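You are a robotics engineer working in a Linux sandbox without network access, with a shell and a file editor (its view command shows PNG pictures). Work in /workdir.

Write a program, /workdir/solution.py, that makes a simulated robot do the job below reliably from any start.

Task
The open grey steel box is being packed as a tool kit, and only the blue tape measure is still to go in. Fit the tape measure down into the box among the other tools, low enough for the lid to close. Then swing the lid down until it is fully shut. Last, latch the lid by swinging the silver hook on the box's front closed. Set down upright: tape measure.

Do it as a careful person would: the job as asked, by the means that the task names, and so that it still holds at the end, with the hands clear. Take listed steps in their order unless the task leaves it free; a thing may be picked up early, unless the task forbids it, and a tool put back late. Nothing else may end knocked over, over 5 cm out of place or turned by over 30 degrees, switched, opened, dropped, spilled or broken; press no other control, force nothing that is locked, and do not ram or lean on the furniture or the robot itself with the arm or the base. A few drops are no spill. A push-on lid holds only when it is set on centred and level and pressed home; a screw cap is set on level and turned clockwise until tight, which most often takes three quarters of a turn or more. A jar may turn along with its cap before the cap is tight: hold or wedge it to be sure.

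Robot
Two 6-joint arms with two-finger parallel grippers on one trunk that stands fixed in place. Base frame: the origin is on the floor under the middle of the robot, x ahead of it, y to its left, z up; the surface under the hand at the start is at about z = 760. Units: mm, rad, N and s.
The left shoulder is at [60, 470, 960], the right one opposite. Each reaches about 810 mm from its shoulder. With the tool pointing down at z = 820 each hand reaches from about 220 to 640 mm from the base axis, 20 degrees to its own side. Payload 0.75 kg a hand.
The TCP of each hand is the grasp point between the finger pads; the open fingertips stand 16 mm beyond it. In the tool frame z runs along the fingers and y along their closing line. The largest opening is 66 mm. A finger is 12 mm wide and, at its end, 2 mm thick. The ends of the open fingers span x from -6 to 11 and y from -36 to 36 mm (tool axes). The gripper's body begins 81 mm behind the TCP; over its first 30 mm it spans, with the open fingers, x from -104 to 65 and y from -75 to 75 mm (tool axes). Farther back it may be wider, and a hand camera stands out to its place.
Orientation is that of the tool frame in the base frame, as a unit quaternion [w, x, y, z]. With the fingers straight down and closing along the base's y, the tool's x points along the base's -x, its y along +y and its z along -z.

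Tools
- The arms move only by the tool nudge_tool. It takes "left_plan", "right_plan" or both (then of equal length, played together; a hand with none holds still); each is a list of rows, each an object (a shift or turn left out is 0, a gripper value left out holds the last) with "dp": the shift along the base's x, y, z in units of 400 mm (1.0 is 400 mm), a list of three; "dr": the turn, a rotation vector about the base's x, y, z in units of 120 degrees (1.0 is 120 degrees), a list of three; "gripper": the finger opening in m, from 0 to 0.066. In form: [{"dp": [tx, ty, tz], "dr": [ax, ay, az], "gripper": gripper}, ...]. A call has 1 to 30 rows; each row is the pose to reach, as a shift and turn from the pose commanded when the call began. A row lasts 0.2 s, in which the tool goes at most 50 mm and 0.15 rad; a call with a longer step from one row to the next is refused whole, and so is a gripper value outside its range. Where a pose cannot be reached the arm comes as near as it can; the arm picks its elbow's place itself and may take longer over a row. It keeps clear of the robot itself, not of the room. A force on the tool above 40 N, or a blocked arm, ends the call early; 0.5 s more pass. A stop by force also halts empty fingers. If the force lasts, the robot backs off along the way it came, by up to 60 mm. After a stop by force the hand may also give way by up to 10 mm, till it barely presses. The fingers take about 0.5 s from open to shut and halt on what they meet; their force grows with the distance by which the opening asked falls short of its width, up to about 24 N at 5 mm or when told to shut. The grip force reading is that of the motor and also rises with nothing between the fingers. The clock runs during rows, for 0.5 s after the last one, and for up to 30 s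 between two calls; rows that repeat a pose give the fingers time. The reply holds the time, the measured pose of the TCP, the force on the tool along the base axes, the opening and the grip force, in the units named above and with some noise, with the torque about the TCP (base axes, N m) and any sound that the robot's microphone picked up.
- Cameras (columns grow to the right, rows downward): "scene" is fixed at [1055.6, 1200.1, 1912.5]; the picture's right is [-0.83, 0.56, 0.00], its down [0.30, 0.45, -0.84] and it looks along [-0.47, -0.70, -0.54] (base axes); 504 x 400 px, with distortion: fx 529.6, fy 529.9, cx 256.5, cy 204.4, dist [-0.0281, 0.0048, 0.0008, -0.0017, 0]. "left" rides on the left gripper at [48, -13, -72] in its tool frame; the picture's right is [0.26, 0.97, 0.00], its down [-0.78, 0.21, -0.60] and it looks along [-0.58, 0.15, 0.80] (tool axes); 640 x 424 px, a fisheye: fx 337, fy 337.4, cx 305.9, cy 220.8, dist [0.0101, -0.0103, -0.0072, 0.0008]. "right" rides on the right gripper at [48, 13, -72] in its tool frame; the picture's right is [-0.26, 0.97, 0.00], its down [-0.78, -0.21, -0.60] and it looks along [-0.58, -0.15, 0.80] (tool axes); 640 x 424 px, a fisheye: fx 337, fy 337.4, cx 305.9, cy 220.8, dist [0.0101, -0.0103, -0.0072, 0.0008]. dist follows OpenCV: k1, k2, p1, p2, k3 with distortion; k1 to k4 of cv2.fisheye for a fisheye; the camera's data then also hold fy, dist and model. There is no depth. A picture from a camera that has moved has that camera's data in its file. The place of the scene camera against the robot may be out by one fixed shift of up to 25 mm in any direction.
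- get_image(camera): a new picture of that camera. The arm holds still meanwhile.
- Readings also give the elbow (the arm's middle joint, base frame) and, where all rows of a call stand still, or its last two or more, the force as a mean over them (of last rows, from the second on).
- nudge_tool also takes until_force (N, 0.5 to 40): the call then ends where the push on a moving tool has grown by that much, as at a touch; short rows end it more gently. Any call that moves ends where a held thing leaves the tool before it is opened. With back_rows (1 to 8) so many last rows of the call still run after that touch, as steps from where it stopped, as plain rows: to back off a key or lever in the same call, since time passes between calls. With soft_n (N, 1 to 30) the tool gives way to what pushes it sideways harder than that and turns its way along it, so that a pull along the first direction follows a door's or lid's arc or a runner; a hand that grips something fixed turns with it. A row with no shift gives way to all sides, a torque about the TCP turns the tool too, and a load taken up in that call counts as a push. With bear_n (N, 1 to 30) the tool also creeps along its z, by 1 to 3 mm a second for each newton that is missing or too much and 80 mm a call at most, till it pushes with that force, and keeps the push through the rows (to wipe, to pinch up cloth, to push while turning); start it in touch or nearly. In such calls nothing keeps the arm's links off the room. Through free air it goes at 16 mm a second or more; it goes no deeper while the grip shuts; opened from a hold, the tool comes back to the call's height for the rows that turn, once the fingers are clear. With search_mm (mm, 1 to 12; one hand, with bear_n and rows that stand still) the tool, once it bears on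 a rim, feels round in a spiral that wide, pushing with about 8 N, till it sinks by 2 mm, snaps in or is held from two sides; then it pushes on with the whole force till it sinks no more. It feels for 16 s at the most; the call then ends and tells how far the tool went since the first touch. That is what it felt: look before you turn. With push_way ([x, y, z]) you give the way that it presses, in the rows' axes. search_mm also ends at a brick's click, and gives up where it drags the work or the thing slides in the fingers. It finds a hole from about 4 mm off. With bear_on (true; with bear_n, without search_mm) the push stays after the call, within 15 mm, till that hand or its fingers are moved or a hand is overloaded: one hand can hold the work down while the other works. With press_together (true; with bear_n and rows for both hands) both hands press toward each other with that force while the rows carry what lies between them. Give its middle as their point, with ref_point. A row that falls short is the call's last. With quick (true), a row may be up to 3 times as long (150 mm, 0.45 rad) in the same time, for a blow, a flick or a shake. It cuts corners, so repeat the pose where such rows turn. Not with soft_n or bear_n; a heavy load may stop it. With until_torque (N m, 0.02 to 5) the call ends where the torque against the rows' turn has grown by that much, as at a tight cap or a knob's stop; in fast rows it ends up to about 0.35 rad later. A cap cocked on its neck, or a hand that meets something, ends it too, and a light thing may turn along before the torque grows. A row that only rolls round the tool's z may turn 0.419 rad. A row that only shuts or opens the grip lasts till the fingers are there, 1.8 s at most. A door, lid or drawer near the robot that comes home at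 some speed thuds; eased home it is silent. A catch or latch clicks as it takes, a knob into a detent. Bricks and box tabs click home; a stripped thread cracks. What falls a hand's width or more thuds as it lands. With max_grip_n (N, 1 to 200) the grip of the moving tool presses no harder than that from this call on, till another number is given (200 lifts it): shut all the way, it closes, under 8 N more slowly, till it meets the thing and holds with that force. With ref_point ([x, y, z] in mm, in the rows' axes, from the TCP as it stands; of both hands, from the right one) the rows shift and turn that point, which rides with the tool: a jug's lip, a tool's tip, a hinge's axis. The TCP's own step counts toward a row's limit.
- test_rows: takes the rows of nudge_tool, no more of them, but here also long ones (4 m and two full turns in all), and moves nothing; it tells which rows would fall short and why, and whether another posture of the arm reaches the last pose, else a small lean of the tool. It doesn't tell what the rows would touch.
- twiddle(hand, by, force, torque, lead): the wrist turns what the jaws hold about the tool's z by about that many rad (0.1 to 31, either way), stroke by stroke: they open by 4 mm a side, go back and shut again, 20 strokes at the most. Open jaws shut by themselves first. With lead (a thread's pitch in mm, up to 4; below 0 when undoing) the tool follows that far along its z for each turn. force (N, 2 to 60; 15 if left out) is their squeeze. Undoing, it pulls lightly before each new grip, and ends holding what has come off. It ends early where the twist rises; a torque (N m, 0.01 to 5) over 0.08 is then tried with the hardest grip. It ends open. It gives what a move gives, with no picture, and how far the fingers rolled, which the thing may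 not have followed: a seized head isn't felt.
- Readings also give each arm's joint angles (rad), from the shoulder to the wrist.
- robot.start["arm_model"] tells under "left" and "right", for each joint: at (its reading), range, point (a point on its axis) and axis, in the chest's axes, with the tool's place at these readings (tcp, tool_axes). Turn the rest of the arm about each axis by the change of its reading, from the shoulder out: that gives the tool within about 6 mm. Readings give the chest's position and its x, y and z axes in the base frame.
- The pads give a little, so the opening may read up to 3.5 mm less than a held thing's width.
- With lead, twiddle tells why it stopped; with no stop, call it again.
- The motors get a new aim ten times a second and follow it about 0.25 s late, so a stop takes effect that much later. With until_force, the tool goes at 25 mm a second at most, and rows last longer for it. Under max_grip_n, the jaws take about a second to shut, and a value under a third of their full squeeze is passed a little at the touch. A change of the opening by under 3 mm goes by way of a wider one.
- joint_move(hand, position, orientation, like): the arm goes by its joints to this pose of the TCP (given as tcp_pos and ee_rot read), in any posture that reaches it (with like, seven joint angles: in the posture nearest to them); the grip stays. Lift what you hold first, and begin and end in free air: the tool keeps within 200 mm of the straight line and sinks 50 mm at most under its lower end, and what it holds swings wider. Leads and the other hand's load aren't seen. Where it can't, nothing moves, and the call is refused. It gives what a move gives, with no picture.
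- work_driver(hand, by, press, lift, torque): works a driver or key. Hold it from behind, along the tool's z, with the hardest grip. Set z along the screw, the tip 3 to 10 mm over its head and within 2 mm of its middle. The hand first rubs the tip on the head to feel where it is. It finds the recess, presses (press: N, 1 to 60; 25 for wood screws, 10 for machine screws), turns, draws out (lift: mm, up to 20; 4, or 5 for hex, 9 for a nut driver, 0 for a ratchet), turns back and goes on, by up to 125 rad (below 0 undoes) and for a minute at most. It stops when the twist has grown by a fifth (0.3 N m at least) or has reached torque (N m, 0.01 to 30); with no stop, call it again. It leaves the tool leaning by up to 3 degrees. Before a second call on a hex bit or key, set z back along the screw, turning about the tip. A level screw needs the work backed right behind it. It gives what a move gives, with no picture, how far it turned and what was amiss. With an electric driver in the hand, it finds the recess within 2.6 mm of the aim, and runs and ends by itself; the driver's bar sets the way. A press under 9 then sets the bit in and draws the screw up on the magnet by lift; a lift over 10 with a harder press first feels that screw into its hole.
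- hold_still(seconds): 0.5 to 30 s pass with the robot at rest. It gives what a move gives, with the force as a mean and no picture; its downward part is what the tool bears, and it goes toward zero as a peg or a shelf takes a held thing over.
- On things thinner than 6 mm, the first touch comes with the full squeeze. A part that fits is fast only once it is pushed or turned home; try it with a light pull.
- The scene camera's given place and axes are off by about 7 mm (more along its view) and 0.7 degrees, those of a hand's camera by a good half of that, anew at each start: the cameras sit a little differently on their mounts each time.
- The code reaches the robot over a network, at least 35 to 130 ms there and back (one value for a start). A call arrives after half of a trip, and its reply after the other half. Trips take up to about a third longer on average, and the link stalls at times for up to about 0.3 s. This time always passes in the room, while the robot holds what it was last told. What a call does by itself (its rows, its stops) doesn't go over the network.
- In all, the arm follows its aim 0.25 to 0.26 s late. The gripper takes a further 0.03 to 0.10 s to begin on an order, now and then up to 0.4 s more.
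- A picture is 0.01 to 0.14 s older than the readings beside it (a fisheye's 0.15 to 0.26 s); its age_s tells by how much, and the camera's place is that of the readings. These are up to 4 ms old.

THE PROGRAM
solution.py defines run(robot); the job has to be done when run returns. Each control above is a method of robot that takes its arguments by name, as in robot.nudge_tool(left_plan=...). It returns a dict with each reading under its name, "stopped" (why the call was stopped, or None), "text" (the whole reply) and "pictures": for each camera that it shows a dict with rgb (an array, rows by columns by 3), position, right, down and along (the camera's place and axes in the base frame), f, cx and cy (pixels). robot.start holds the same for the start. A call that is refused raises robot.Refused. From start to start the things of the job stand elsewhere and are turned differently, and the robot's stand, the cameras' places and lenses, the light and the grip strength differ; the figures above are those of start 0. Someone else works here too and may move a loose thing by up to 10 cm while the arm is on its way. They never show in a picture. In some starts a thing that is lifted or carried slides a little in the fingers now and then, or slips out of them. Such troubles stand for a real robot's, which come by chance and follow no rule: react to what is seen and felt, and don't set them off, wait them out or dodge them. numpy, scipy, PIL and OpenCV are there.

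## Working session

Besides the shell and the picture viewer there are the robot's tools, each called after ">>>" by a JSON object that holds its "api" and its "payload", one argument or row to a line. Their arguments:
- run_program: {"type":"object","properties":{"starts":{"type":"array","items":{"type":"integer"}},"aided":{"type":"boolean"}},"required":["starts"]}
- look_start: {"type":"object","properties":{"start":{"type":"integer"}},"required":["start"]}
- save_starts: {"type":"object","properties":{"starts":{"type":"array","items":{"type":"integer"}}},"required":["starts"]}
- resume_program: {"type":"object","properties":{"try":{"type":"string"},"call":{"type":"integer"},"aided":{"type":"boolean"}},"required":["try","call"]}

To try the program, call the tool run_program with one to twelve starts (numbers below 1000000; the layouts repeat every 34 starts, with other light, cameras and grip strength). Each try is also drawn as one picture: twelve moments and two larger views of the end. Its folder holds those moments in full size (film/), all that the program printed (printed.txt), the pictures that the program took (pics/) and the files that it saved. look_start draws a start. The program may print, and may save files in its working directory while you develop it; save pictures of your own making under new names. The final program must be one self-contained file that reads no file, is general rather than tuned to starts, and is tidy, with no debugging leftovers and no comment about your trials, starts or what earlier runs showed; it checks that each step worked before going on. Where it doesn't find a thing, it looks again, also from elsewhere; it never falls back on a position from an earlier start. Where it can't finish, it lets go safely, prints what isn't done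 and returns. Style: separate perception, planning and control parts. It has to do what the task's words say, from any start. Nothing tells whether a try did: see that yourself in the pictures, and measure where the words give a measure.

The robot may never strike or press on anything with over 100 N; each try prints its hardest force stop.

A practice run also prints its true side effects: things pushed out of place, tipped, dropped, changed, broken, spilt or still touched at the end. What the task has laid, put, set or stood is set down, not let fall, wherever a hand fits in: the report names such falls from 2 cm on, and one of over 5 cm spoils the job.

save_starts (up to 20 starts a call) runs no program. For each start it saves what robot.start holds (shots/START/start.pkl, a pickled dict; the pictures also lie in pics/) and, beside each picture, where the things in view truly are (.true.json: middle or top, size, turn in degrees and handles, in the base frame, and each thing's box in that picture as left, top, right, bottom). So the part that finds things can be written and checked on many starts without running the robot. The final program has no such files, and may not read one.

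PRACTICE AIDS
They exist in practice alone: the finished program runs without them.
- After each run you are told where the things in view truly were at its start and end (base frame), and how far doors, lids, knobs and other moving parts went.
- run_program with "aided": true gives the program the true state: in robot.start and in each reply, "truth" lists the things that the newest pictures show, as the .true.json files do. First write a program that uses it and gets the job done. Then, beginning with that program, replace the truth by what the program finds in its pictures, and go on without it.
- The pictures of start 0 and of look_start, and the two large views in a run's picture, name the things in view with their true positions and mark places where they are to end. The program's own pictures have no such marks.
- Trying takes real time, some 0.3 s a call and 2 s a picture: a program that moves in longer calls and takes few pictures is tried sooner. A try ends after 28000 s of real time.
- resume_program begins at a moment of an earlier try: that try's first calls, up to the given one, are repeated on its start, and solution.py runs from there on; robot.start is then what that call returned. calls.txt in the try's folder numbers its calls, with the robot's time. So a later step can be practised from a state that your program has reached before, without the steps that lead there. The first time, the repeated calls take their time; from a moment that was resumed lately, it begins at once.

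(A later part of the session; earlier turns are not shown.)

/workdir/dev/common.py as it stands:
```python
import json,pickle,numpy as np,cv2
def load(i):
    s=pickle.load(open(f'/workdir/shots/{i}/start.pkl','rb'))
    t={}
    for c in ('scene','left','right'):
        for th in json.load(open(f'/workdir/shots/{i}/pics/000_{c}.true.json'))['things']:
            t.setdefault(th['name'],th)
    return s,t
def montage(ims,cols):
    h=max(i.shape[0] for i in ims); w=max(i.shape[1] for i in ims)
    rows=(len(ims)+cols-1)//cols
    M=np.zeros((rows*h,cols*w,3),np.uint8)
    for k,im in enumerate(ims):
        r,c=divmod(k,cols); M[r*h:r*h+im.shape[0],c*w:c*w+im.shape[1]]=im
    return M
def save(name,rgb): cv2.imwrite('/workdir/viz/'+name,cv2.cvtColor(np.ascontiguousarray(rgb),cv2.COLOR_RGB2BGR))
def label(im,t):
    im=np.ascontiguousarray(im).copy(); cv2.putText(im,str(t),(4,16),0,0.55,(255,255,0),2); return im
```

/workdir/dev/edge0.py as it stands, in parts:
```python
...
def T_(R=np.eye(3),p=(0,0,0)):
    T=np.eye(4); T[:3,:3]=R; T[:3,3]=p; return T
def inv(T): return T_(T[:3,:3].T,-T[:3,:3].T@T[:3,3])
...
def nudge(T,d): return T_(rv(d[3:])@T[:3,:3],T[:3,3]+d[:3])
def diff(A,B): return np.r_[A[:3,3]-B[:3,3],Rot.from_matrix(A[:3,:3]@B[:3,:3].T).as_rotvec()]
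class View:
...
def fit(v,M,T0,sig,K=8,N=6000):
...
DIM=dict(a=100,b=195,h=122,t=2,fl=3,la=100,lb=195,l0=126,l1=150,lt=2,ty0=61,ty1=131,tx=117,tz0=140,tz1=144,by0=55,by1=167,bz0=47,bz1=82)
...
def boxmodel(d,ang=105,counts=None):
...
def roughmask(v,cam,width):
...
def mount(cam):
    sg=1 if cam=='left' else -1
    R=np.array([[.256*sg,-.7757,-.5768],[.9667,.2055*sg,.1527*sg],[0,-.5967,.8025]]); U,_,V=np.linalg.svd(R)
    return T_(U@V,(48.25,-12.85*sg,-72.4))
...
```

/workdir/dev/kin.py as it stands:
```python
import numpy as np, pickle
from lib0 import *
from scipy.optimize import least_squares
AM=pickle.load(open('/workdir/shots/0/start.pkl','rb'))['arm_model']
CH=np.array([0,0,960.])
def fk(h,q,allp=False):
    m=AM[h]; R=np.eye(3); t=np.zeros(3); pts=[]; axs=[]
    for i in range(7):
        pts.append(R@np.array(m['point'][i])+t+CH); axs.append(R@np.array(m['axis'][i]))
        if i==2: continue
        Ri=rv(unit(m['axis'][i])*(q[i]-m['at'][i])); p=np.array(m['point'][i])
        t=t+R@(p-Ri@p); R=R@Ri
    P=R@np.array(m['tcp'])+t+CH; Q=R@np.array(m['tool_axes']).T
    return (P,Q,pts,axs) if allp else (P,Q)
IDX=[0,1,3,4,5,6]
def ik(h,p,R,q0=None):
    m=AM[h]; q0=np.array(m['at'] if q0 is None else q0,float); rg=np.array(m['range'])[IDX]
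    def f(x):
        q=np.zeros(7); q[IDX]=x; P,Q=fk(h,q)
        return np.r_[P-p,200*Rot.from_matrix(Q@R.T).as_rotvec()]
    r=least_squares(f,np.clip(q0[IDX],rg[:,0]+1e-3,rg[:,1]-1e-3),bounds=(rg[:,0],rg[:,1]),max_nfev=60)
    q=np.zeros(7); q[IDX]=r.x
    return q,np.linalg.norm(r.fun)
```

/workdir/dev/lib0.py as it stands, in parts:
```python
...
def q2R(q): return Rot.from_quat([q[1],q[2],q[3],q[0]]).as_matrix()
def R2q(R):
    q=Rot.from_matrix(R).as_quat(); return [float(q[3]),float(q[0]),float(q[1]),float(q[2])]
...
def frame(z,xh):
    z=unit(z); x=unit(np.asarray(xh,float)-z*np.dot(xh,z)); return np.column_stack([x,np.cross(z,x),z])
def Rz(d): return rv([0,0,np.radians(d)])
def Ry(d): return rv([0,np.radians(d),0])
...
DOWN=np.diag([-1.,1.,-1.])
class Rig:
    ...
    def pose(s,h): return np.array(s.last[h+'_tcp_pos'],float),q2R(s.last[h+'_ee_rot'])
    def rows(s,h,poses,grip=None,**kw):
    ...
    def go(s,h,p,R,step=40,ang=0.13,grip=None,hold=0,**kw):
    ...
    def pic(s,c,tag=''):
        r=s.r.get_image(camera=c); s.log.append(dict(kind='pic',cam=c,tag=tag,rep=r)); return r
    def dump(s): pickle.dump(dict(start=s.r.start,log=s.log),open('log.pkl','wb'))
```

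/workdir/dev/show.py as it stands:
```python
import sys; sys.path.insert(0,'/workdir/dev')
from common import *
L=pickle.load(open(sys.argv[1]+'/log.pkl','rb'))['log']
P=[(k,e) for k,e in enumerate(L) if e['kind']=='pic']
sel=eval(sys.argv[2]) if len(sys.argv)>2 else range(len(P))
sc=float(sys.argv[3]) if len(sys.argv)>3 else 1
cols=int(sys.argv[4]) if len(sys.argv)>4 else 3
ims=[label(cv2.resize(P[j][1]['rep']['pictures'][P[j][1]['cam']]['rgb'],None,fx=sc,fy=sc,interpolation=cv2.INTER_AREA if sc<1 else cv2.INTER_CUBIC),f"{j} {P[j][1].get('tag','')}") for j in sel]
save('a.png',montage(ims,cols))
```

```bash
cd /workdir/dev; sed -i "s/^DIM=.*/DIM=dict(a=100,b=195,h=122,t=3,fl=4,la=99.7,lb=195,l0=124,l1=147,lt=3,ty0=61,ty1=131,tx=117,tz0=138.7,tz1=142.5,by0=55.3,by1=166.2,bz0=47,bz1=81.2)/" edge0.py
cat > t6.py <<'E'
from ba import *
from kin import *
np.set_printoptions(suppress=True,precision=2,linewidth=200)
Tb=T_(p=(420,0,760)); sig=np.r_[[8.]*3,[np.radians(3)]*3]; M=boxmodel(DIM)
mt=nudge(mount('left'),np.r_[2.85,-3.45,-2.8,np.radians([-.2,.04,.14])]); data=[]
for run in('004_start0','005_start0'):
    D=pickle.load(open(f'../runs/{run}/log.pkl','rb'))
    for e in D['log']:
        if e['kind']=='move': st=e['rep']; continue
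        if e['cam']!='left': continue
        st=e.get('state',st); v=View(e['rep']['pictures']['left']); roughmask(v,'left',st['left_grip_width'])
        T,s,n=fit(v,M,inv(Tb)@v.T,sig); Tr=v.T@inv(mount('left')); Tt=Tb@T@inv(mt); q,_=ik('left',Tr[:3,3],Tr[:3,:3],st['left_joint angles'])
        d=diff(Tt,Tr); print(q[IDX],d[:3],np.degrees(d[3:]),round(s),n)
        if n>200: data.append((q,Tt))
def f(x):
    o=np.zeros(7); o[IDX]=x; r=[]
    for q,T in data:
        P,Q=fk('left',q+o); d=diff(T,T_(Q,P)); r.append(np.r_[d[:3],np.degrees(d[3:])*4])
    return np.concatenate(r)
r=least_squares(f,np.zeros(6)); print(np.degrees(r.x)); print(r.fun.reshape(-1,6)/[1,1,1,4,4,4])
E
python3 t6.py
```

```text
[ 0.58 -0.15  1.47  0.21  2.1   0.67] [ 32.15 -13.45   8.03] [ -7.37 -11.75   1.15] 88 412
[0.75 0.62 0.62 0.34 2.19 0.91] [ 0.62  1.73 -6.09] [ 3.12 -2.36  1.54] 170 245
[0.75 0.67 0.86 0.3  1.91 0.81] [-0.24  2.73 -1.05] [ 3.28 -2.62  0.66] 156 223
[ 0.53 -0.48  1.88 -0.    1.74  0.54] [ 4.33  7.26 -1.62] [ 2.34 -1.77  0.9 ] 113 129
[ 0.79  0.13  1.1  -0.01  1.91  0.79] [ 3.24  1.77 -2.92] [ 2.56 -2.28  1.69] 228 303
[ 0.99  0.26  1.17 -0.43  1.41  0.99] [3.2  0.39 7.68] [ 1.15 -1.85  0.68] 154 226
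[ 0.96  0.36  1.09 -0.74  1.21  1.05] [4.25 1.45 5.41] [ 0.67 -1.54 -0.62] 59 137
[ 0.32 -0.06  1.85  0.67  0.7  -0.92] [-3.4  -3.23 -3.28] [ 2.85 -0.   -0.45] 218 283
[ 0.4  -0.04  1.65  0.01  1.54 -1.16] [-0.04  2.84 -1.57] [ 3.28 -2.12  0.74] 281 387
[ 0.85  0.47  1.04  0.01  1.63 -0.71] [ 2.04 -0.05 -3.65] [ 2.35 -3.21  0.95] 207 304
[ 0.99  0.31  1.24  0.01  1.63 -0.58] [ 3.59  0.83 -3.34] [ 1.84 -3.3   0.8 ] 296 370
[ 1.    0.31  1.23 -0.01  1.63  1.  ] [ 4.1   2.62 -3.72] [ 1.96 -2.82  0.73] 230 274
[ 1.    0.31  1.23 -0.01  1.63  1.  ] [ 3.51  2.63 -2.2 ] [ 1.9  -2.96  0.72] 227 294
[ 0.92  0.13 -0.03 -3.2  -1.08  1.28]
[[ 25.93 -15.47  11.15  -9.65  -9.34  -0.52]
 [ -2.83   3.88  -1.56   1.12   0.35  -0.04]
 [ -3.96   3.24   3.75   1.12   0.27   0.01]
 [ -2.87   1.74  -2.57   1.17   0.61   0.34]
 [ -0.8    3.46   2.67   0.76   1.34   0.58]
 [ -4.36  -2.86  -0.03   0.64   1.05  -0.3 ]
 [ -6.05  -0.58  -1.13   0.74   0.06   0.54]
 [ -3.06   0.9   -2.92   1.03  -0.13   0.46]
 [ -1.99   2.11  -2.61   0.93  -0.04   0.41]
 [ -1.48   4.01  -3.21   1.11   0.46   0.32]
 [ -2.08   4.03  -1.73   1.05   0.32   0.32]]
```

```bash
cd /workdir/dev; cat > t7.py <<'E'
from kin import *
np.set_printoptions(suppress=True,precision=2,linewidth=200)
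def fork(bx,by,yaw,ang,r=165,y=186,inward=0,slack=0):
    Rb=Rz(yaw); L=Ry(ang); p=np.array([bx,by,760])+Rb@(np.array([102,0,124])+L@[-r,y,11.5])
    R=Rb@Ry(ang+slack)@Rz(inward)@frame([0,-1,0],[-1,0,0]); return p,R
for b in [(470,0,0),(420,0,0),(320,68,-5),(308,-130,0),(395,-147,4)]:
  for inward in (0,25):
    print(b,inward); q=np.array([.3,0,0,1.8,1.2,1,0])
    for a in(105,70,35,0):
        p,R=fork(*b,a,inward=inward); q,e=ik('left',p,R,q); P,Q,pts,_=fk('left',q,True); print('  ',a,p.round(),q[IDX],round(e,1),'wrist',pts[5].round(),'elb',pts[3].round())
E
python3 t7.py
```

```text
(470, 0, 0) 0
   105 [ 626.  186. 1040.] [0.15 0.93 0.81 1.6  1.42 1.66] 0.0 wrist [ 626.  386. 1040.] elb [ 333.  429. 1091.]
   70 [ 526.  186. 1043.] [0.18 0.56 1.5  1.66 1.41 0.73] 0.0 wrist [ 526.  386. 1043.] elb [ 266.  433. 1183.]
   35 [443. 186. 988.] [ 0.22  0.45  1.92  1.73  1.42 -0.21] 0.0 wrist [443. 386. 988.] elb [ 240.  430. 1204.]
   0 [407. 186. 896.] [ 0.24  0.64  2.05  1.79  1.47 -1.13] 0.0 wrist [407. 386. 896.] elb [ 280.  417. 1166.]
(470, 0, 0) 25
   105 [ 626.  186. 1040.] [0.17 1.11 0.2  1.15 1.6  2.12] 8.7 wrist [ 636.  369. 1119.] elb [ 351.  419. 1040.]
   70 [ 526.  186. 1043.] [0.23 1.11 0.03 1.06 1.74 1.74] 89.4 wrist [ 613.  342. 1166.] elb [ 347.  404. 1041.]
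   35 [443. 186. 988.] [0.26 1.2  0.03 1.14 1.77 1.09] 190.7 wrist [ 625.  322. 1113.] elb [ 351.  394. 1014.]
   0 [407. 186. 896.] [ 0.37  0.54  2.34  2.36  1.39 -1.39] 0.0 wrist [323. 367. 896.] elb [ 252.  395. 1186.]
(420, 0, 0) 0
   105 [ 576.  186. 1040.] [0.16 0.72 1.22 1.63 1.42 1.46] 0.0 wrist [ 576.  386. 1040.] elb [ 299.  431. 1147.]
   70 [ 476.  186. 1043.] [0.2  0.42 1.75 1.68 1.41 0.62] 0.0 wrist [ 476.  386. 1043.] elb [ 232.  435. 1210.]
   35 [393. 186. 988.] [ 0.25  0.34  2.13  1.77  1.42 -0.3 ] 0.0 wrist [393. 386. 988.] elb [ 212.  432. 1223.]
   0 [357. 186. 896.] [ 0.28  0.57  2.24  1.83  1.48 -1.26] 0.0 wrist [357. 386. 896.] elb [ 265.  412. 1180.]
(420, 0, 0) 25
   105 [ 576.  186. 1040.] [0.19 0.75 0.88 1.15 1.48 1.83] 0.0 wrist [ 598.  367. 1122.] elb [ 304.  423. 1139.]
   70 [ 476.  186. 1043.] [0.26 0.22 1.75 1.31 1.05 0.94] 0.0 wrist [ 447.  367. 1122.] elb [ 181.  438. 1239.]
   35 [393. 186. 988.] [ 0.37  0.06  2.33  1.98  0.9  -0.3 ] 0.0 wrist [ 324.  367. 1037.] elb [ 133.  441. 1256.]
   0 [357. 186. 896.] [ 0.45  0.51  2.51  2.45  1.47 -1.49] 0.0 wrist [273. 367. 896.] elb [ 238.  384. 1193.]
(320, 68, -5) 0
   105 [ 491.  240. 1040.] [0.07 0.49 1.63 1.56 1.59 1.28] 0.0 wrist [ 509.  439. 1040.] elb [ 253.  457. 1197.]
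   70 [ 392.  248. 1043.] [0.06 0.22 2.06 1.56 1.59 0.51] 0.0 wrist [ 410.  447. 1043.] elb [ 184.  462. 1240.]
   35 [310. 256. 988.] [ 0.06  0.18  2.42  1.54  1.59 -0.42] 0.0 wrist [327. 455. 988.] elb [ 172.  464. 1245.]
   0 [273. 259. 896.] [ 0.05  0.51  2.52  1.54  1.57 -1.46] 0.0 wrist [291. 458. 896.] elb [ 257.  460. 1194.]
(320, 68, -5) 25
   105 [ 491.  240. 1040.] [0.11 0.45 1.4  1.14 1.54 1.56] 0.0 wrist [ 529.  418. 1122.] elb [ 242.  450. 1205.]
   70 [ 392.  248. 1043.] [ 0.12 -0.01  2.06  1.28  1.23  0.8 ] 0.0 wrist [ 379.  431. 1122.] elb [ 115.  463. 1261.]
   35 [310. 256. 988.] [ 0.14 -0.18  2.62  1.73  1.12 -0.29] 0.0 wrist [ 257.  442. 1037.] elb [  65.  469. 1266.]
   0 [273. 259. 896.] [ 0.16  0.52  2.8   2.07  1.66 -1.73] 0.0 wrist [205. 447. 896.] elb [ 258.  438. 1191.]
(308, -130, 0) 0
   105 [ 464.   56. 1040.] [0.49 0.51 1.59 1.83 1.16 1.24] 0.0 wrist [ 464.  256. 1040.] elb [ 235.  377. 1193.]
   70 [ 364.   56. 1043.] [0.61 0.28 1.98 1.99 1.11 0.44] 0.0 wrist [ 364.  256. 1043.] elb [ 174.  390. 1232.]
   35 [281.  56. 988.] [ 0.77  0.27  2.27  2.24  1.16 -0.49] 0.0 wrist [281. 256. 988.] elb [ 158.  375. 1234.]
   0 [245.  56. 896.] [ 0.86  0.55  2.34  2.41  1.38 -1.4 ] 0.0 wrist [245. 256. 896.] elb [ 195.  314. 1186.]
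(308, -130, 0) 25
   105 [ 464.   56. 1040.] [0.5  0.49 1.33 1.22 1.13 1.77] 0.0 wrist [ 486.  237. 1122.] elb [ 231.  377. 1196.]
   70 [ 364.   56. 1043.] [0.7  0.1  1.91 1.48 0.65 0.98] 0.0 wrist [ 335.  237. 1122.] elb [ 129.  412. 1252.]
   35 [281.  56. 988.] [ 0.99  0.05  2.34  2.77  0.61 -0.75] 0.0 wrist [ 212.  237. 1037.] elb [ 101.  408. 1257.]
   0 [245.  56. 896.] [ 1.1   0.52  2.44  3.05  1.39 -1.56] 11.6 wrist [175. 243. 896.] elb [ 151.  291. 1191.]
(395, -147, 4) 0
   105 [ 537.   49. 1040.] [0.45 0.69 1.27 1.78 1.1  1.39] 0.0 wrist [ 523.  249. 1040.] elb [ 273.  368. 1154.]
   70 [ 438.   42. 1043.] [0.56 0.43 1.72 1.95 1.06 0.54] 0.0 wrist [ 424.  242. 1043.] elb [ 212.  375. 1208.]
   35 [356.  37. 988.] [ 0.69  0.39  2.04  2.2   1.1  -0.4 ] 0.0 wrist [342. 236. 988.] elb [ 190.  362. 1215.]
   0 [319.  34. 896.] [ 0.77  0.61  2.12  2.36  1.27 -1.29] 0.0 wrist [305. 233. 896.] elb [ 220.  316. 1171.]
(395, -147, 4) 25
   105 [ 537.   49. 1040.] [0.46 0.72 0.93 1.15 1.17 1.95] 0.0 wrist [ 547.  232. 1122.] elb [ 278.  363. 1146.]
   70 [ 438.   42. 1043.] [0.64 0.28 1.67 1.38 0.65 1.1 ] 0.0 wrist [ 397.  221. 1122.] elb [ 172.  387. 1232.]
   35 [356.  37. 988.] [ 0.88  0.2   2.13  2.65  0.56 -0.65] 0.0 wrist [ 274.  213. 1037.] elb [ 135.  380. 1243.]
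   0 [319.  34. 896.] [ 1.    0.57  2.25  3.05  1.25 -1.54] 3.6 wrist [226. 211. 896.] elb [ 175.  291. 1180.]
```

```bash
cd /workdir; cat > dev/x3.py <<'E'
def run(robot):
    g=Rig(robot)
    def fork(ang,r=165,y=186,n=11.5):
        return np.array([522,0,884])+Ry(ang)@[-r,y,n],Ry(ang)@frame([0,-1,0],[-1,0,0])
    def lid():
        r=g.pic('scene'); return [t.get('now') for t in r['truth'] if 'lid' in t['name']]
    def settle(h,p,R,n=2):
        for _ in range(n):
            pm,Rm=g.pose(h); c=g.cmd[h]; g.rows(h,[(c[0]+p-pm,R@Rm.T@c[1])])
    try:
        g.go('right',[300,-300,900],DOWN); p0=g.cmd['right'][0].copy()
        for ax in (2,0,1):
            for k in list(range(1,6))+list(range(4,-6,-1))+list(range(-4,1)):
                g.rows('right',[(p0+np.eye(3)[ax]*4*k,DOWN)])
        g.go('right',[300,-470,1150],DOWN)
        p,R=fork(105,y=260); print(robot.test_rows(left_plan=[{'dp':[0,0,0]}])['text'])
        r=robot.joint_move(hand='left',position=list(map(float,p)),orientation=R2q(R),like=[.16,.72,0,1.22,1.63,1.42,1.46]); print(r['text']); g.last=r; g.cmd['left']=[p,R]
        g.pic('left')
        g.go('left',*fork(105)); g.pic('left'); print(lid())
        for a in range(100,9,-5):
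            r=g.go('left',*fork(a))
            if a%20==0: print(a,lid()); g.pic('left')
        print(lid());g.pic('left')
        for a in (8,6,4,2): 
            r=g.go('left',*fork(a)); print(a,lid(),r['text'].split('\n')[-1])
        g.pic('left')
    finally: g.dump()
E
cat dev/lib0.py dev/x3.py > solution.py
```

```text
(no output)
```

>>> {"api": "run_program", "payload": {
  "starts": [0],
  "aided": true
}}

```text
start 0: the program ran to its end; ended at 72 s after 108 calls; force stops 2, the hardest at 40 N; side effects: safe box is still touched; safe box lid is still touched; picture: runs/006_start0/film.png
truly, at the start (base frame, mm): tape measure middle [352.0, 261.0, 793.0], turned 120.0 degrees; safe box top [420.0, 0.0, 764.0], turned -90.0 degrees; battery box lid middle [568.0, 1.0, 980.0], turned to 105.0 degrees (shut 0.0, open 105.0); battery box hook middle [311.0, -26.0, 857.0], turned to 70.0 degrees (shut 0.0, open 70.0); sanding block middle [400.0, 410.0, 775.0], turned -90.0 degrees
truly, at the end (base frame, mm): tape measure middle [352.0, 261.0, 793.0], turned 120.0 degrees; battery box lid middle [422.0, -1.0, 911.0], turned to 3.8 degrees (shut 0.0, open 105.0); battery box hook middle [313.0, -28.0, 857.0], turned to 70.0 degrees (shut 0.0, open 70.0); steel battery box middle [422.0, -3.0, 821.0], turned -90.0 degrees; sanding block middle [400.0, 410.0, 775.0], turned -90.0 degrees; plug adapter middle [631.0, 147.0, 764.0], turned -75.0 degrees; spring clamp middle [443.0, -109.0, 776.0], turned -90.0 degrees; pliers middle [635.0, 17.0, 768.0], turned -8.0 degrees; solder reel middle [605.0, 435.0, 779.0], turned -90.0 degrees; cross screwdriver middle [770.0, 213.0, 775.0], turned 3.0 degrees
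truly, parts that move: battery box lid turns from 0 (shut) to 105 (open) degrees: 105 at the start, 3.8 to 105 on the way, 3.8 at the end; battery box hook turns from 0 (shut) to 70 (open) degrees: 70 at the start, 70 to 70 on the way, 70 at the end; motor bell turns from 0 (shut) to 360 (open) degrees: 0 at the start, 0 to 0 on the way, 0 at the end
_width: 62.0
left_grip_force: 0.0
left_joint angles: [0.264, 0.471, 0.0, 2.244, 1.826, 1.504, -1.063]
left_elbow: [244.3, 420.9, 1201.0]
right_tcp_pos: [296.9, -469.9, 1151.0]
right_ee_rot: [0.003, 0.002, 1.0, -0.001]
right_contact_force: [-1.4, 1.6, -1.8]
right_torque: [-0.12, 0.04, -0.05]
right_grip_width: 66.1
right_grip_force: 0.1
right_joint angles: [0.002, -0.363, 0.0, 1.634, -0.002, 1.866, 0.003]
right_elbow: [9.8, -468.3, 1261.5]
left joints allow a turn about the tool's z of: [1.92, -4.014]
chest position: [-0.3, -0.3, 960.1]
chest axes: [[1.0, -0.0001, 0.0001], [0.0001, 1.0, 0.0], [-0.0001, 0.0, 1.0]]
stops so far: 1, the hardest at 40 N
stopped in row 1 (left hand): the force on the tool passed its limit at 40 N (the readings are from after the stop); the commanded pose is now the measured one
left go [359. 186. 913.] err [ 2.5  2.7 23.3] [-2.4 -0.6 -0.3] F [-0.9, 2.0, 0.5] w 62.0 t 69.7 []
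6 [4.2] stopped in row 1 (left hand): the force on the tool passed its limit at 40 N (the readings are from after the stop); the commanded pose is now the measured one
left go [358. 186. 907.] err [ 2.2  2.  24.5] [-2.  -1.3 -0.3] F [-8.1, 13.0, 31.8] w 55.2 t 71.0 []
4 [3.8] stops so far: 1, the hardest at 40 N
STOP time_s: 71.9
left_tcp_pos: [360.6, 188.1, 931.9]
left_ee_rot: [0.013, 0.008, -0.692, 0.722]
left_contact_force: [-0.7, -0.2, -0.3]
left_torque: [0.38, -0.18, -0.02]
left_grip_width: 55.7
left_grip_force: 0.1
left_joint angles: [0.267, 0.482, 0.0, 2.244, 1.826, 1.506, -1.141]
left_elbow: [241.9, 417.3, 1198.7]
right_tcp_pos: [296.9, -470.0, 1151.0]
right_ee_rot: [0.003, 0.002, 1.0, -0.001]
right_contact_force: [-1.0, 1.6, -1.4]
right_torque: [-0.07, 0.01, -0.05]
right_grip_width: 66.1
right_grip_force: 0.1
right_joint angles: [0.002, -0.363, 0.0, 1.632, -0.002, 1.866, 0.003]
right_elbow: [9.8, -468.3, 1261.5]
left joints allow a turn about the tool's z of: [1.92, -4.189]
chest position: [-0.3, -0.3, 960.1]
chest axes: [[1.0, -0.0001, 0.0001], [0.0001, 1.0, 0.0001], [-0.0001, -0.0001, 1.0]]
stops so far: 2, the hardest at 40 N
stopped in row 1 (left hand): the force on the tool passed its limit at 40 N (the readings are from after the stop); the commanded pose is now the measured one
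left go [358. 186. 901.] err [ 3.1  2.1 30.6] [-2.4 -0.3 -0.4] F [-0.7, -0.2, -0.3] w 55.7 t 71.9 []
2 [3.8] stopped in row 1 (left hand): the force on the tool passed its limit at 40 N (the readings are from after the stop); the commanded pose is now the measured one
```

```bash
cd /workdir; grep -E "^left go|^[0-9]+ \[|^\[|^All|reach" runs/006_start0/printed.txt | cut -c1-130 | head -40; python3 dev/show.py runs/006_start0 "[0,1,4,8,12,13]" 0.8 3; cat > dev/t8.py <<'E'
from kin import *
np.set_printoptions(suppress=True,precision=2,linewidth=200)
D=pickle.load(open('../runs/006_start0/log.pkl','rb'))
M=[e for e in D['log'] if e['kind']=='move' and e['hand']=='right'][:61]
for k,e in enumerate(M):
    q=np.array(e['rep']['right_joint angles']); qc,r=ik('right',*e['cmd'],q); qr,_=ik('right',np.array(e['rep']['right_tcp_pos']),q2R(e['rep']['right_ee_rot']),q)
    if k<41: print(e['cmd'][0],np.array(e['rep']['right_tcp_pos'])-M[0]['cmd'][0],np.degrees(qr-qc)[IDX],e['rep']['right_contact_force'])
E
cd dev; python3 t8.py
```

```text
every row is in reach
left go [ 576.  186. 1040.] err [-2.7  2.2 -8.1] [ 0.6  0.7 -0.4] F [-19.6, 3.0, 1.8] w 66.1 t 52.8 []
[105.0]
left go [ 562.  186. 1044.] err [  3.    0.2 -28.1] [ 0.9  3.1 -0.4] F [22.5, -3.0, -6.0] w 66.1 t 53.7 []
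100 [105.0]
left go [ 548.  186. 1047.] err [  3.1   1.  -27. ] [1.  2.9 0.1] F [22.4, -3.0, -6.1] w 66.1 t 54.5 []
left go [ 534.  186. 1049.] err [  4.8   1.5 -26.9] [0.8 3.2 0.2] F [21.8, -3.3, -6.2] w 66.1 t 55.3 []
left go [ 519.  186. 1049.] err [  4.6   1.2 -26.1] [0.7 2.9 0.3] F [21.1, -2.2, -6.4] w 66.1 t 56.0 []
left go [ 505.  186. 1048.] err [  6.1   1.6 -24.3] [0.9 2.7 0.1] F [19.2, -3.2, -5.7] w 66.1 t 56.8 []
80 [83.7]
left go [ 490.  186. 1046.] err [  4.5   1.8 -23.4] [0.9 2.7 0. ] F [17.4, -3.4, -6.3] w 66.1 t 57.6 []
left go [ 476.  186. 1043.] err [  4.9  -0.3 -22.9] [ 1.2  2.7 -0.4] F [16.9, -2.3, -8.3] w 66.1 t 58.4 []
left go [ 463.  186. 1038.] err [  3.2  -0.3 -23.9] [ 1.2  2.6 -0.3] F [16.0, -1.7, -9.8] w 66.1 t 59.1 []
left go [ 449.  186. 1033.] err [  2.6  -0.2 -24.4] [ 1.2  2.6 -0.2] F [15.8, -2.0, -10.9] w 66.1 t 59.9 []
60 [43.0]
left go [ 437.  186. 1026.] err [  2.2  -0.1 -22.6] [ 1.5  2.6 -0.5] F [16.0, -2.5, -10.9] w 66.1 t 60.7 []
left go [ 425.  186. 1018.] err [  2.6  -1.2 -21.5] [ 1.3  2.3 -0.3] F [15.0, -3.3, -10.9] w 66.1 t 61.5 []
left go [ 413.  186. 1009.] err [  2.5  -1.7 -20.2] [ 1.2  2.2 -0.2] F [14.1, -1.9, -11.8] w 66.1 t 62.2 []
left go [403. 186. 999.] err [  1.7  -1.  -19.8] [ 1.5  2.  -0.1] F [14.3, -2.2, -11.6] w 66.1 t 63.0 []
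40 [23.2]
left go [393. 186. 988.] err [  2.   -1.2 -16.1] [ 1.3  1.8 -0.1] F [10.9, -1.4, -8.1] w 66.1 t 63.8 []
left go [385. 186. 976.] err [ 1.8 -0.3 -9.9] [ 1.   0.6 -0. ] F [6.8, -1.4, -1.9] w 66.1 t 64.6 []
left go [377. 186. 964.] err [ 1.7 -0.2 -5.3] [0.9 0.2 0.3] F [3.4, -0.9, 2.9] w 66.1 t 65.3 []
left go [371. 186. 951.] err [ 0.9  0.  -4.9] [ 0.9  0.  -0.2] F [3.4, -0.2, 2.6] w 66.1 t 66.0 []
20 [8.3]
left go [366. 186. 938.] err [ 1.8  0.7 -0. ] [0.5 0.1 0.1] F [2.9, 3.2, 9.7] w 65.6 t 66.9 []
left go [362. 186. 924.] err [ 2.2  2.3 12.1] [-1.4  0.1 -0.3] F [-5.5, 13.3, 26.4] w 62.2 t 67.8 []
[4.8]
left go [360. 186. 918.] err [ 2.   2.4 16.9] [-1.7 -0.3 -0.3] F [-14.8, 14.6, 33.0] w 60.7 t 68.6 []
8 [4.5] chest axes: [[1.0, 0.0, 0.0006], [0.0, 1.0, -0.0003], [-0.0006, 0.0003, 1.0]]
left go [359. 186. 913.] err [ 2.5  2.7 23.3] [-2.4 -0.6 -0.3] F [-0.9, 2.0, 0.5] w 62.0 t 69.7 []
6 [4.2] stopped in row 1 (left hand): the force on the tool passed its limit at 40 N (the readings are from after the stop); the c
left go [358. 186. 907.] err [ 2.2  2.  24.5] [-2.  -1.3 -0.3] F [-8.1, 13.0, 31.8] w 55.2 t 71.0 []
4 [3.8] stops so far: 1, the hardest at 40 N
left go [358. 186. 901.] err [ 3.1  2.1 30.6] [-2.4 -0.3 -0.4] F [-0.7, -0.2, -0.3] w 55.7 t 71.9 []
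2 [3.8] stopped in row 1 (left hand): the force on the tool passed its limit at 40 N (the readings are from after the stop); the c
[ 300. -300.  900.] [-0.8 -1.8  5.9] [ 0.05 -1.13 -0.02 -0.42  0.85  0.5 ] [2.6, 1.0, 5.6]
[ 300. -300.  904.] [-1.7 -1.6  4.4] [ 0.17 -0.38  0.35 -0.41  0.14  0.5 ] [-3.2, -3.1, -0.5]
[ 300. -300.  908.] [-3.7 -3.1  4.6] [ 0.19  0.04  0.72 -0.45  0.08  0.54] [-2.0, -2.2, -3.5]
[ 300. -300.  912.] [-4.6 -3.5  5.3] [ 0.22  0.47  0.97 -0.43 -0.19  0.56] [-1.0, -1.9, -9.2]
[ 300. -300.  916.] [-5.6 -3.5  8.2] [ 0.3   0.58  1.09 -0.38 -0.16  0.61] [0.3, -1.1, -9.9]
[ 300. -300.  920.] [-5.8 -2.8 12.4] [ 0.48  0.52  1.1  -0.45 -0.2   0.82] [0.5, -0.5, -10.2]
[ 300. -300.  916.] [-5.2 -2.2 12.9] [ 0.54  0.06  0.62 -0.49  0.48  0.9 ] [0.9, -1.0, -2.5]
[ 300. -300.  912.] [-2.6  0.2 12.9] [ 0.56 -0.38  0.23 -0.4   0.26  0.99] [3.6, 1.3, 2.7]
[ 300. -300.  908.] [-1.7  1.2 11. ] [ 0.61 -0.72  0.16 -0.39  0.1   1.04] [2.4, 1.8, 6.8]
[ 300. -300.  904.] [-1.9  1.3  7.4] [ 0.65 -0.79  0.15 -0.4   0.18  1.09] [1.0, 2.8, 6.2]
[ 300. -300.  900.] [-0.9  2.   3.6] [ 0.65 -0.61 -0.11 -0.4   0.25  1.09] [1.0, 1.9, 6.8]
[ 300. -300.  896.] [-1.3  1.4 -0.4] [ 0.6  -0.73  0.04 -0.4   0.23  1.05] [1.6, 1.6, 6.9]
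[ 300. -300.  892.] [-0.3  2.1 -3.8] [ 0.64 -0.65 -0.19 -0.49  0.29  1.14] [1.7, 2.4, 6.2]
[ 300. -300.  888.] [-0.7  1.3 -7.3] [ 0.56 -0.86 -0.07 -0.49  0.37  1.07] [1.5, 2.4, 7.0]
[ 300. -300.  884.] [ -0.5   1.2 -11.3] [ 0.47 -0.8  -0.14 -0.41  0.48  0.94] [2.3, 0.9, 6.9]
[ 300. -300.  880.] [ -0.2   1.1 -15.2] [ 0.47 -0.85 -0.11 -0.5   0.4   1.  ] [1.1, 1.5, 7.2]
[ 300. -300.  884.] [ -0.4   0.8 -15.3] [ 0.4  -0.34  0.24 -0.42 -0.37  0.88] [4.0, 2.6, 2.0]
[ 300. -300.  888.] [ -2.9  -0.6 -15.5] [ 0.44  0.18  0.61 -0.37 -0.43  0.89] [0.4, 1.8, -3.8]
[ 300. -300.  892.] [ -5.2  -2.7 -15.1] [ 0.46  0.57  1.   -0.53 -0.4   0.99] [0.9, 2.1, -9.0]
[ 300. -300.  896.] [ -5.9  -3.5 -12.5] [ 0.4   0.79  1.06 -0.5  -0.27  0.92] [-0.6, -1.2, -10.2]
[ 300. -300.  900.] [-5.8 -3.1 -8.8] [ 0.45  0.85  1.04 -0.5  -0.32  0.96] [-0.8, 0.1, -10.7]
[ 304. -300.  900.] [-2.3 -1.9 -6.1] [ 0.75  0.26  1.09 -0.6  -0.29  1.31] [-4.7, -1.7, -7.9]
[ 308. -300.  900.] [ 2.3 -1.3 -3. ] [ 0.69 -0.34  1.09 -0.48 -0.33  1.07] [-7.5, -4.2, -4.8]
[ 312. -300.  900.] [ 7.4 -1.  -0.7] [ 0.65 -0.72  1.03 -0.57 -0.39  1.19] [-10.4, -7.3, -1.8]
[ 316. -300.  900.] [11.9 -1.   0. ] [ 0.59 -0.73  0.89 -0.57 -0.24  1.12] [-10.8, -6.0, -1.8]
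[ 320. -300.  900.] [14.8 -1.1 -0.9] [ 0.67 -0.8   1.18 -0.57 -0.47  1.09] [-11.1, -6.0, -2.4]
[ 316. -300.  900.] [14.6 -0.1 -0.6] [ 0.44 -0.2   0.38 -0.57 -0.27  0.86] [1.0, -0.3, -1.0]
[ 312. -300.  900.] [11.3 -0.1 -2.2] [ 0.31  0.29  0.15 -0.45 -0.18  0.78] [9.6, 4.5, -0.7]
[ 308. -300.  900.] [ 7.9 -0.2 -3.4] [ 0.22  0.75 -0.12 -0.44  0.05  0.69] [11.6, 5.9, -3.3]
[ 304. -300.  900.] [ 3.3 -0.6 -3.4] [ 0.25  0.73 -0.08 -0.46  0.19  0.61] [12.0, 7.2, -3.5]
[ 300. -300.  900.] [-1.7 -1.6 -3.8] [ 0.26  0.58  0.19 -0.57  0.13  0.69] [11.5, 8.1, -1.6]
[ 296. -300.  900.] [-5.4 -1.4 -3. ] [ 0.26  0.56  0.04 -0.56  0.31  0.8 ] [11.4, 6.9, -1.8]
[ 292. -300.  900.] [-9.6 -1.3 -3.7] [ 0.26  0.68  0.07 -0.47  0.26  0.74] [10.6, 7.5, -0.9]
[ 288. -300.  900.] [-13.7  -1.5  -5.3] [ 0.28  0.79  0.33 -0.54 -0.19  0.7 ] [10.7, 7.2, -0.3]
[ 284. -300.  900.] [-16.9  -1.   -4.1] [ 0.27  0.82  0.03 -0.53  0.08  0.68] [12.0, 7.5, -1.3]
[ 280. -300.  900.] [-21.2  -1.   -3.8] [ 0.3   0.75  0.05 -0.52  0.14  0.82] [11.5, 7.3, -1.2]
[ 284. -300.  900.] [-20.6  -1.4  -3.9] [ 0.66  0.24  0.64 -0.53  0.05  1.18] [1.1, 2.5, -3.7]
[ 288. -300.  900.] [-17.4  -2.5  -2.5] [ 0.54 -0.36  0.99 -0.49 -0.02  0.93] [-7.1, -4.5, -3.3]
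[ 292. -300.  900.] [-13.3  -2.2  -0.8] [ 0.58 -0.77  1.06 -0.52 -0.11  1.1 ] [-9.4, -6.2, -1.3]
[ 296. -300.  900.] [-7.7 -1.6 -0.3] [ 0.51 -0.7   0.87 -0.57 -0.25  1.05] [-9.8, -7.3, -2.5]
[ 300. -300.  900.] [-4.8 -1.9 -0.9] [ 0.59 -0.72  1.04 -0.6  -0.24  1.15] [-9.4, -5.6, -1.7]
```

View /workdir/viz/a.png

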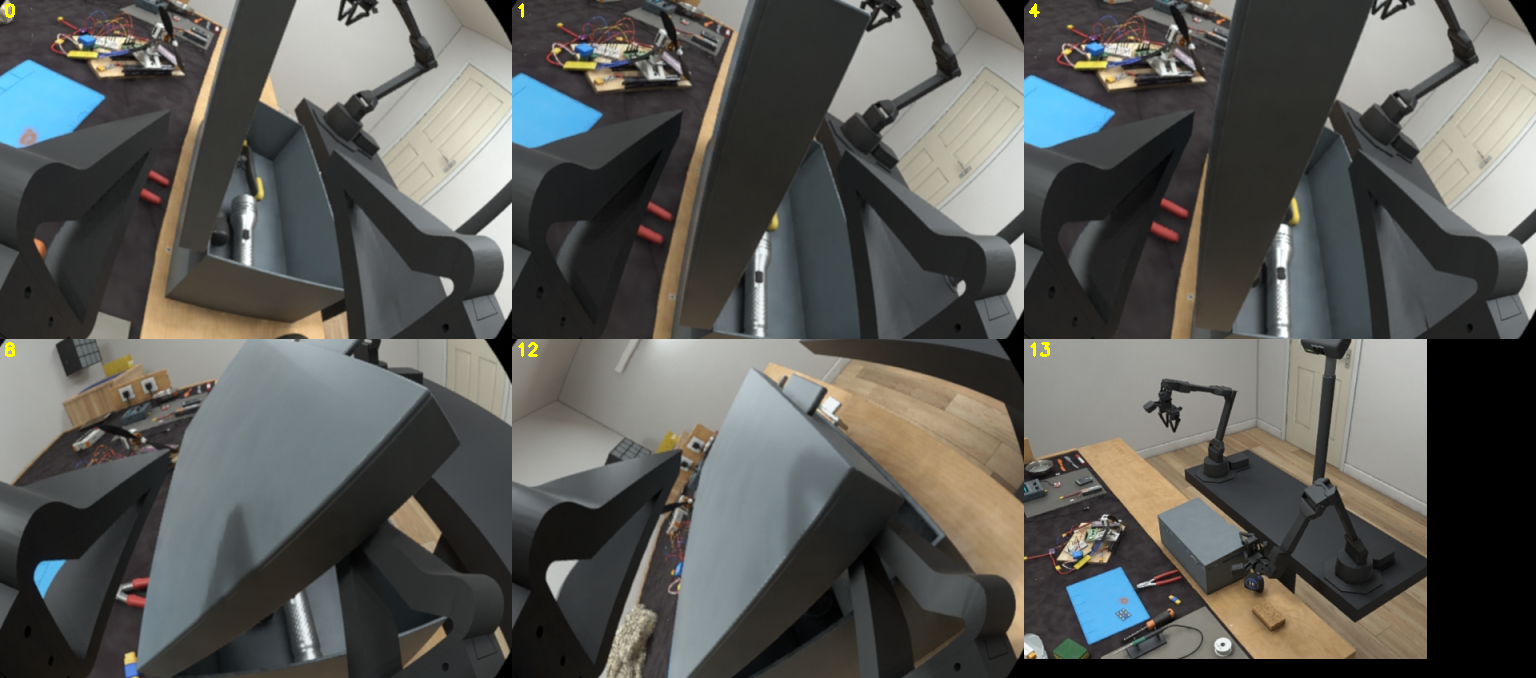

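```bash
cd /workdir/dev; cat > t8.py <<'E'
from kin import *
np.set_printoptions(suppress=True,precision=2,linewidth=200)
D=pickle.load(open('../runs/006_start0/log.pkl','rb'))
def tau(h,rep):
    q=np.array(rep[h+'_joint angles']); P,Q,pts,ax=fk(h,q,True); F=np.array(rep[h+'_contact_force']); Tq=np.array(rep[h+'_torque'])
    return np.array([np.dot(ax[i],np.cross((P-pts[i])/1000,F)+Tq) for i in IDX])
M=[e for e in D['log'] if e['kind']=='move' and e['hand']=='right'][:61]
W=[];T=[]
for k,e in enumerate(M):
    q=np.array(e['rep']['right_joint angles']); qc,r=ik('right',*e['cmd'],q); qr,_=ik('right',np.array(e['rep']['right_tcp_pos']),q2R(e['rep']['right_ee_rot']),q)
    W.append((qr-qc)[IDX]); T.append(tau('right',e['rep']))
W=np.array(W);T=np.array(T)
for j in range(6):
    c=np.polyfit(W[:,j],T[:,j],1); print(j,'kp',c,'res',np.std(T[:,j]-np.polyval(c,W[:,j])).round(3),'w range',np.degrees([W[:,j].min(),W[:,j].max()]),'tau',np.array([T[:,j].min(),T[:,j].max()]))
for e in [e for e in D['log'] if e['kind']=='move' and e['hand']=='left'][:16:2]:
    q=np.array(e['rep']['left_joint angles']); qc,r=ik('left',*e['cmd'],q); print(np.degrees(q-qc)[IDX],tau('left',e['rep']))
print()
D=pickle.load(open('../runs/005_start0/log.pkl','rb'))
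for e in [e for e in D['log'] if e['kind']=='move' and e['hand']=='left']:
    q=np.array(e['rep']['left_joint angles']); qc,r=ik('left',*e['cmd'],q); print(np.degrees(q-qc)[IDX],tau('left',e['rep']))
E
python3 t8.py
```

```text
0 kp [63.46 -0.52] res 0.209 w range [0.05 0.77] tau [-0.49  0.46]
1 kp [26.07  0.34] res 1.23 w range [-1.13  0.86] tau [-1.88  2.78]
2 kp [408.09  -3.6 ] res 1.53 w range [-0.19  1.18] tau [-4.69  4.88]
3 kp [-2.94  0.02] res 0.189 w range [-0.62 -0.37] tau [-0.29  0.37]
4 kp [-143.82   -0.34] res 1.575 w range [-0.47  0.85] tau [-2.97  2.31]
5 kp [ 6.61 -0.08] res 0.031 w range [0.5  1.31] tau [-0.05  0.09]
[-0.17  0.07  1.03 -0.54  0.37 -0.31] [ 4.33 -2.48  1.66 -1.31  4.06 -0.05]
[-0.18  2.6   0.21 -0.6  -0.07  0.37] [-4.5   4.64 -1.29  0.84 -4.18  0.04]
[-0.2   2.85  0.1  -0.12 -0.06  0.17] [-4.65  4.62 -1.39  0.94 -4.    0.03]
[-0.31  2.73 -0.12 -0.52  0.04  0.28] [-3.3   4.17 -1.23  0.8  -3.5   0.02]
[-0.13  3.03 -0.35 -0.84 -0.01  0.18] [-3.54  5.23 -0.49  0.38 -3.4  -0.08]
[-0.12  2.76 -0.16 -1.01 -0.25  0.27] [-3.52  5.3  -0.67  0.55 -3.77 -0.1 ]
[ 0.11  2.79 -0.44 -0.57 -0.48  0.08] [-3.4   5.2  -0.4   0.39 -3.88 -0.14]
[ 0.14  2.08 -0.38 -0.43 -0.75  0.14] [-2.66  3.27 -0.88  0.66 -2.79 -0.13]

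[ 0.2  -0.42  0.75 -0.43 -0.1   0.24] [ 0.31  1.63  4.93  0.13  2.83 -0.04]
[ 0.02 -0.12 -0.25  0.32  0.45 -0.19] [-0.31 -2.53 -2.29 -0.54 -0.5  -0.02]
[ 0.45 -0.34  1.24 -0.26  0.42  0.17] [-2.38  1.31  5.24  0.88  4.46 -0.  ]
[ 0.52  1.65  0.06 -0.61 -0.79  0.52] [-1.17  0.5  -4.42  0.42 -2.95 -0.07]
[-0.85 -0.38  0.38  1.02  0.29 -0.18] [-0.54  1.07  4.62 -0.28  2.28  0.05]
[-0.29 -0.33  1.35  0.55 -0.58 -0.13] [-0.36  2.71  6.19 -0.13  3.95 -0.04]
[-0.32  1.63  0.63  0.55 -0.33 -0.28] [-0.27 -0.42 -5.39 -0.05 -3.98 -0.02]
[ 0.38  1.23  0.4  -0.55  0.08  0.02] [-0.34  2.84  3.64 -0.05  1.14 -0.01]
[ 0.38  1.23  0.35 -0.43  0.03  0.14] [ 0.12  0.5  -0.45 -0.02 -0.49 -0.01]
[ 0.38  1.12  0.35 -0.61  0.03  0.14] [-0.5   1.11  0.06 -0.13 -0.51 -0.03]
[-0.04  1.12  0.51  0.43 -0.39  0.41] [-0.45 -0.95 -4.73 -0.11 -3.23  0.03]
```

```bash
cd /workdir; mkdir -p src; cat > src/10_geometry.py <<'E'
import cv2
import numpy as np
from scipy.spatial.transform import Rotation

# ----------------------------------------------------------------------------
# Geometry: poses are 4 x 4 matrices, lengths are in mm
# ----------------------------------------------------------------------------

X, Y, Z = np.eye(3)


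def unit(v):
    v = np.asarray(v, float)
    return v / np.linalg.norm(v)


def turn(axis, degrees):
    return Rotation.from_rotvec(unit(axis) * np.radians(degrees)).as_matrix()


def pose(rotation=np.eye(3), position=(0, 0, 0)):
    T = np.eye(4)
    T[:3, :3] = rotation
    T[:3, 3] = position
    return T


def hinged(axis, pivot, degrees):
    """The motion that turns about an axis through a pivot."""
    R = turn(axis, degrees)
    return pose(R, pivot - R @ pivot)


def axes(z, x_hint):
    """The rotation with this z axis whose x axis lies nearest to the hint."""
    z = unit(z)
    x = unit(x_hint - z * np.dot(x_hint, z))
    return np.column_stack([x, np.cross(z, x), z])


def inverse(T):
    return pose(T[:3, :3].T, -T[:3, :3].T @ T[:3, 3])


def place(T, points):
    return np.asarray(points, float) @ T[:3, :3].T + T[:3, 3]


def offset(T, delta):
    """T shifted by delta[:3] and turned about its origin by delta[3:], in its parent's axes."""
    return pose(Rotation.from_rotvec(delta[3:]).as_matrix() @ T[:3, :3], T[:3, 3] + delta[:3])


def difference(A, B):
    """The delta for which offset(B, delta) is A."""
    return np.r_[A[:3, 3] - B[:3, 3], Rotation.from_matrix(A[:3, :3] @ B[:3, :3].T).as_rotvec()]


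def shifted(T, shift):
    return pose(T[:3, :3], T[:3, 3] + shift)


def heading(T):
    """The direction of a pose's x axis in the level plane, in degrees."""
    return float(np.degrees(np.arctan2(T[1, 0], T[0, 0])))


def spread(mm, degrees):
    return np.r_[np.broadcast_to(mm, 3), np.radians(np.broadcast_to(degrees, 3))].astype(float)


class Kinematics:
    """One arm's chain of six joints, from the robot's own arm model."""

    def __init__(self, model, chest):
        self.used = [k for k, (low, high) in enumerate(model["range"]) if high > low]
        self.zero = np.array(model["at"])[self.used]
        self.limits = np.array(model["range"])[self.used]
        self.points = place(chest, np.array(model["point"])[self.used])
        self.axes = np.array([chest[:3, :3] @ unit(model["axis"][k]) for k in self.used])
        self.tool = chest @ pose(axes(model["tool_axes"][2], model["tool_axes"][0]), model["tcp"])

    def forward(self, q):
        """The tool's pose, and the place and direction of each joint's axis."""
        T, points, directions = np.eye(4), [], []
        turns = Rotation.from_rotvec(self.axes * (q - self.zero)[:, None]).as_matrix()
        for point, axis, R in zip(self.points, self.axes, turns):
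            points.append(place(T, point))
            directions.append(T[:3, :3] @ axis)
            T = T @ pose(R, point - R @ point)
        return T @ self.tool, np.array(points), np.array(directions)

    def solve(self, target, q, margin=0.0):
        """Joint angles near q for a tool pose, and by about how many mm they miss it."""
        weight = np.r_[1, 1, 1, 200, 200, 200]
        for _ in range(40):
            T, points, directions = self.forward(q)
            error = difference(target, T) * weight
            if np.linalg.norm(error) < 0.02:
                break
            J = np.c_[np.cross(directions, T[:3, 3] - points), directions].T * weight[:, None]
            step = np.linalg.solve(J.T @ J + 20 * np.eye(6), J.T @ error)
            step *= min(1, 0.4 / np.abs(step).max())
            q = np.clip(q + step, self.limits[:, 0] + margin, self.limits[:, 1] - margin)
        return q, float(np.linalg.norm(error))
E
cat > dev/x4.py <<'E'
import pickle
def run(robot):
    s=robot.start; K=Kinematics(s['arm_model']['left'],pose(position=s['chest position'])); st={'r':s}; out=[]
    def read():
        r=st['r']; q=r['left_ee_rot']; T=pose(Rotation.from_quat([*q[1:],q[0]]).as_matrix(),r['left_tcp_pos'])
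        return T,K.solve(T,np.array(r['left_joint angles'])[K.used])[0]
    def rows(ds): st['r']=robot.nudge_tool(left_plan=[{'dp':list(d[:3]/400),'dr':list(d[3:]/np.radians(120))} for d in ds])
    DOWN=np.diag([-1.,1,-1])
    for T in [pose(DOWN,(260,470,900)),pose(DOWN,(430,470,900)),pose(DOWN,(600,470,900)),pose(turn(Y,100)@axes(-Y,-X),(570,380,1040)),pose(turn(Y,10)@axes(-Y,-X),(330,380,950))]:
        d=difference(T,read()[0]); n=int(max(np.linalg.norm(d[:3])/40,np.linalg.norm(d[3:])/.13))+1
        rows([d*k/n for k in range(1,n+1)])
        for sg in(1,-1,1,-1):
            T0,q0=read(); dq=sg*np.radians(5)*np.array([1,1,-1,1,1,1]); d=difference(K.forward(q0+dq)[0],K.forward(q0)[0]); rows([d/3,d*2/3,d])
            q1=read()[1]; out.append((q0,dq,q1-q0))
        print(q0.round(2),np.degrees(np.mean([(o[1]-o[2])*np.sign(o[1])/2 for o in out[-3:]],0)).round(2))
    pickle.dump(out,open('fr.pkl','wb'))
E
cat src/10_geometry.py dev/x4.py > solution.py
```

```text
(no output)
```

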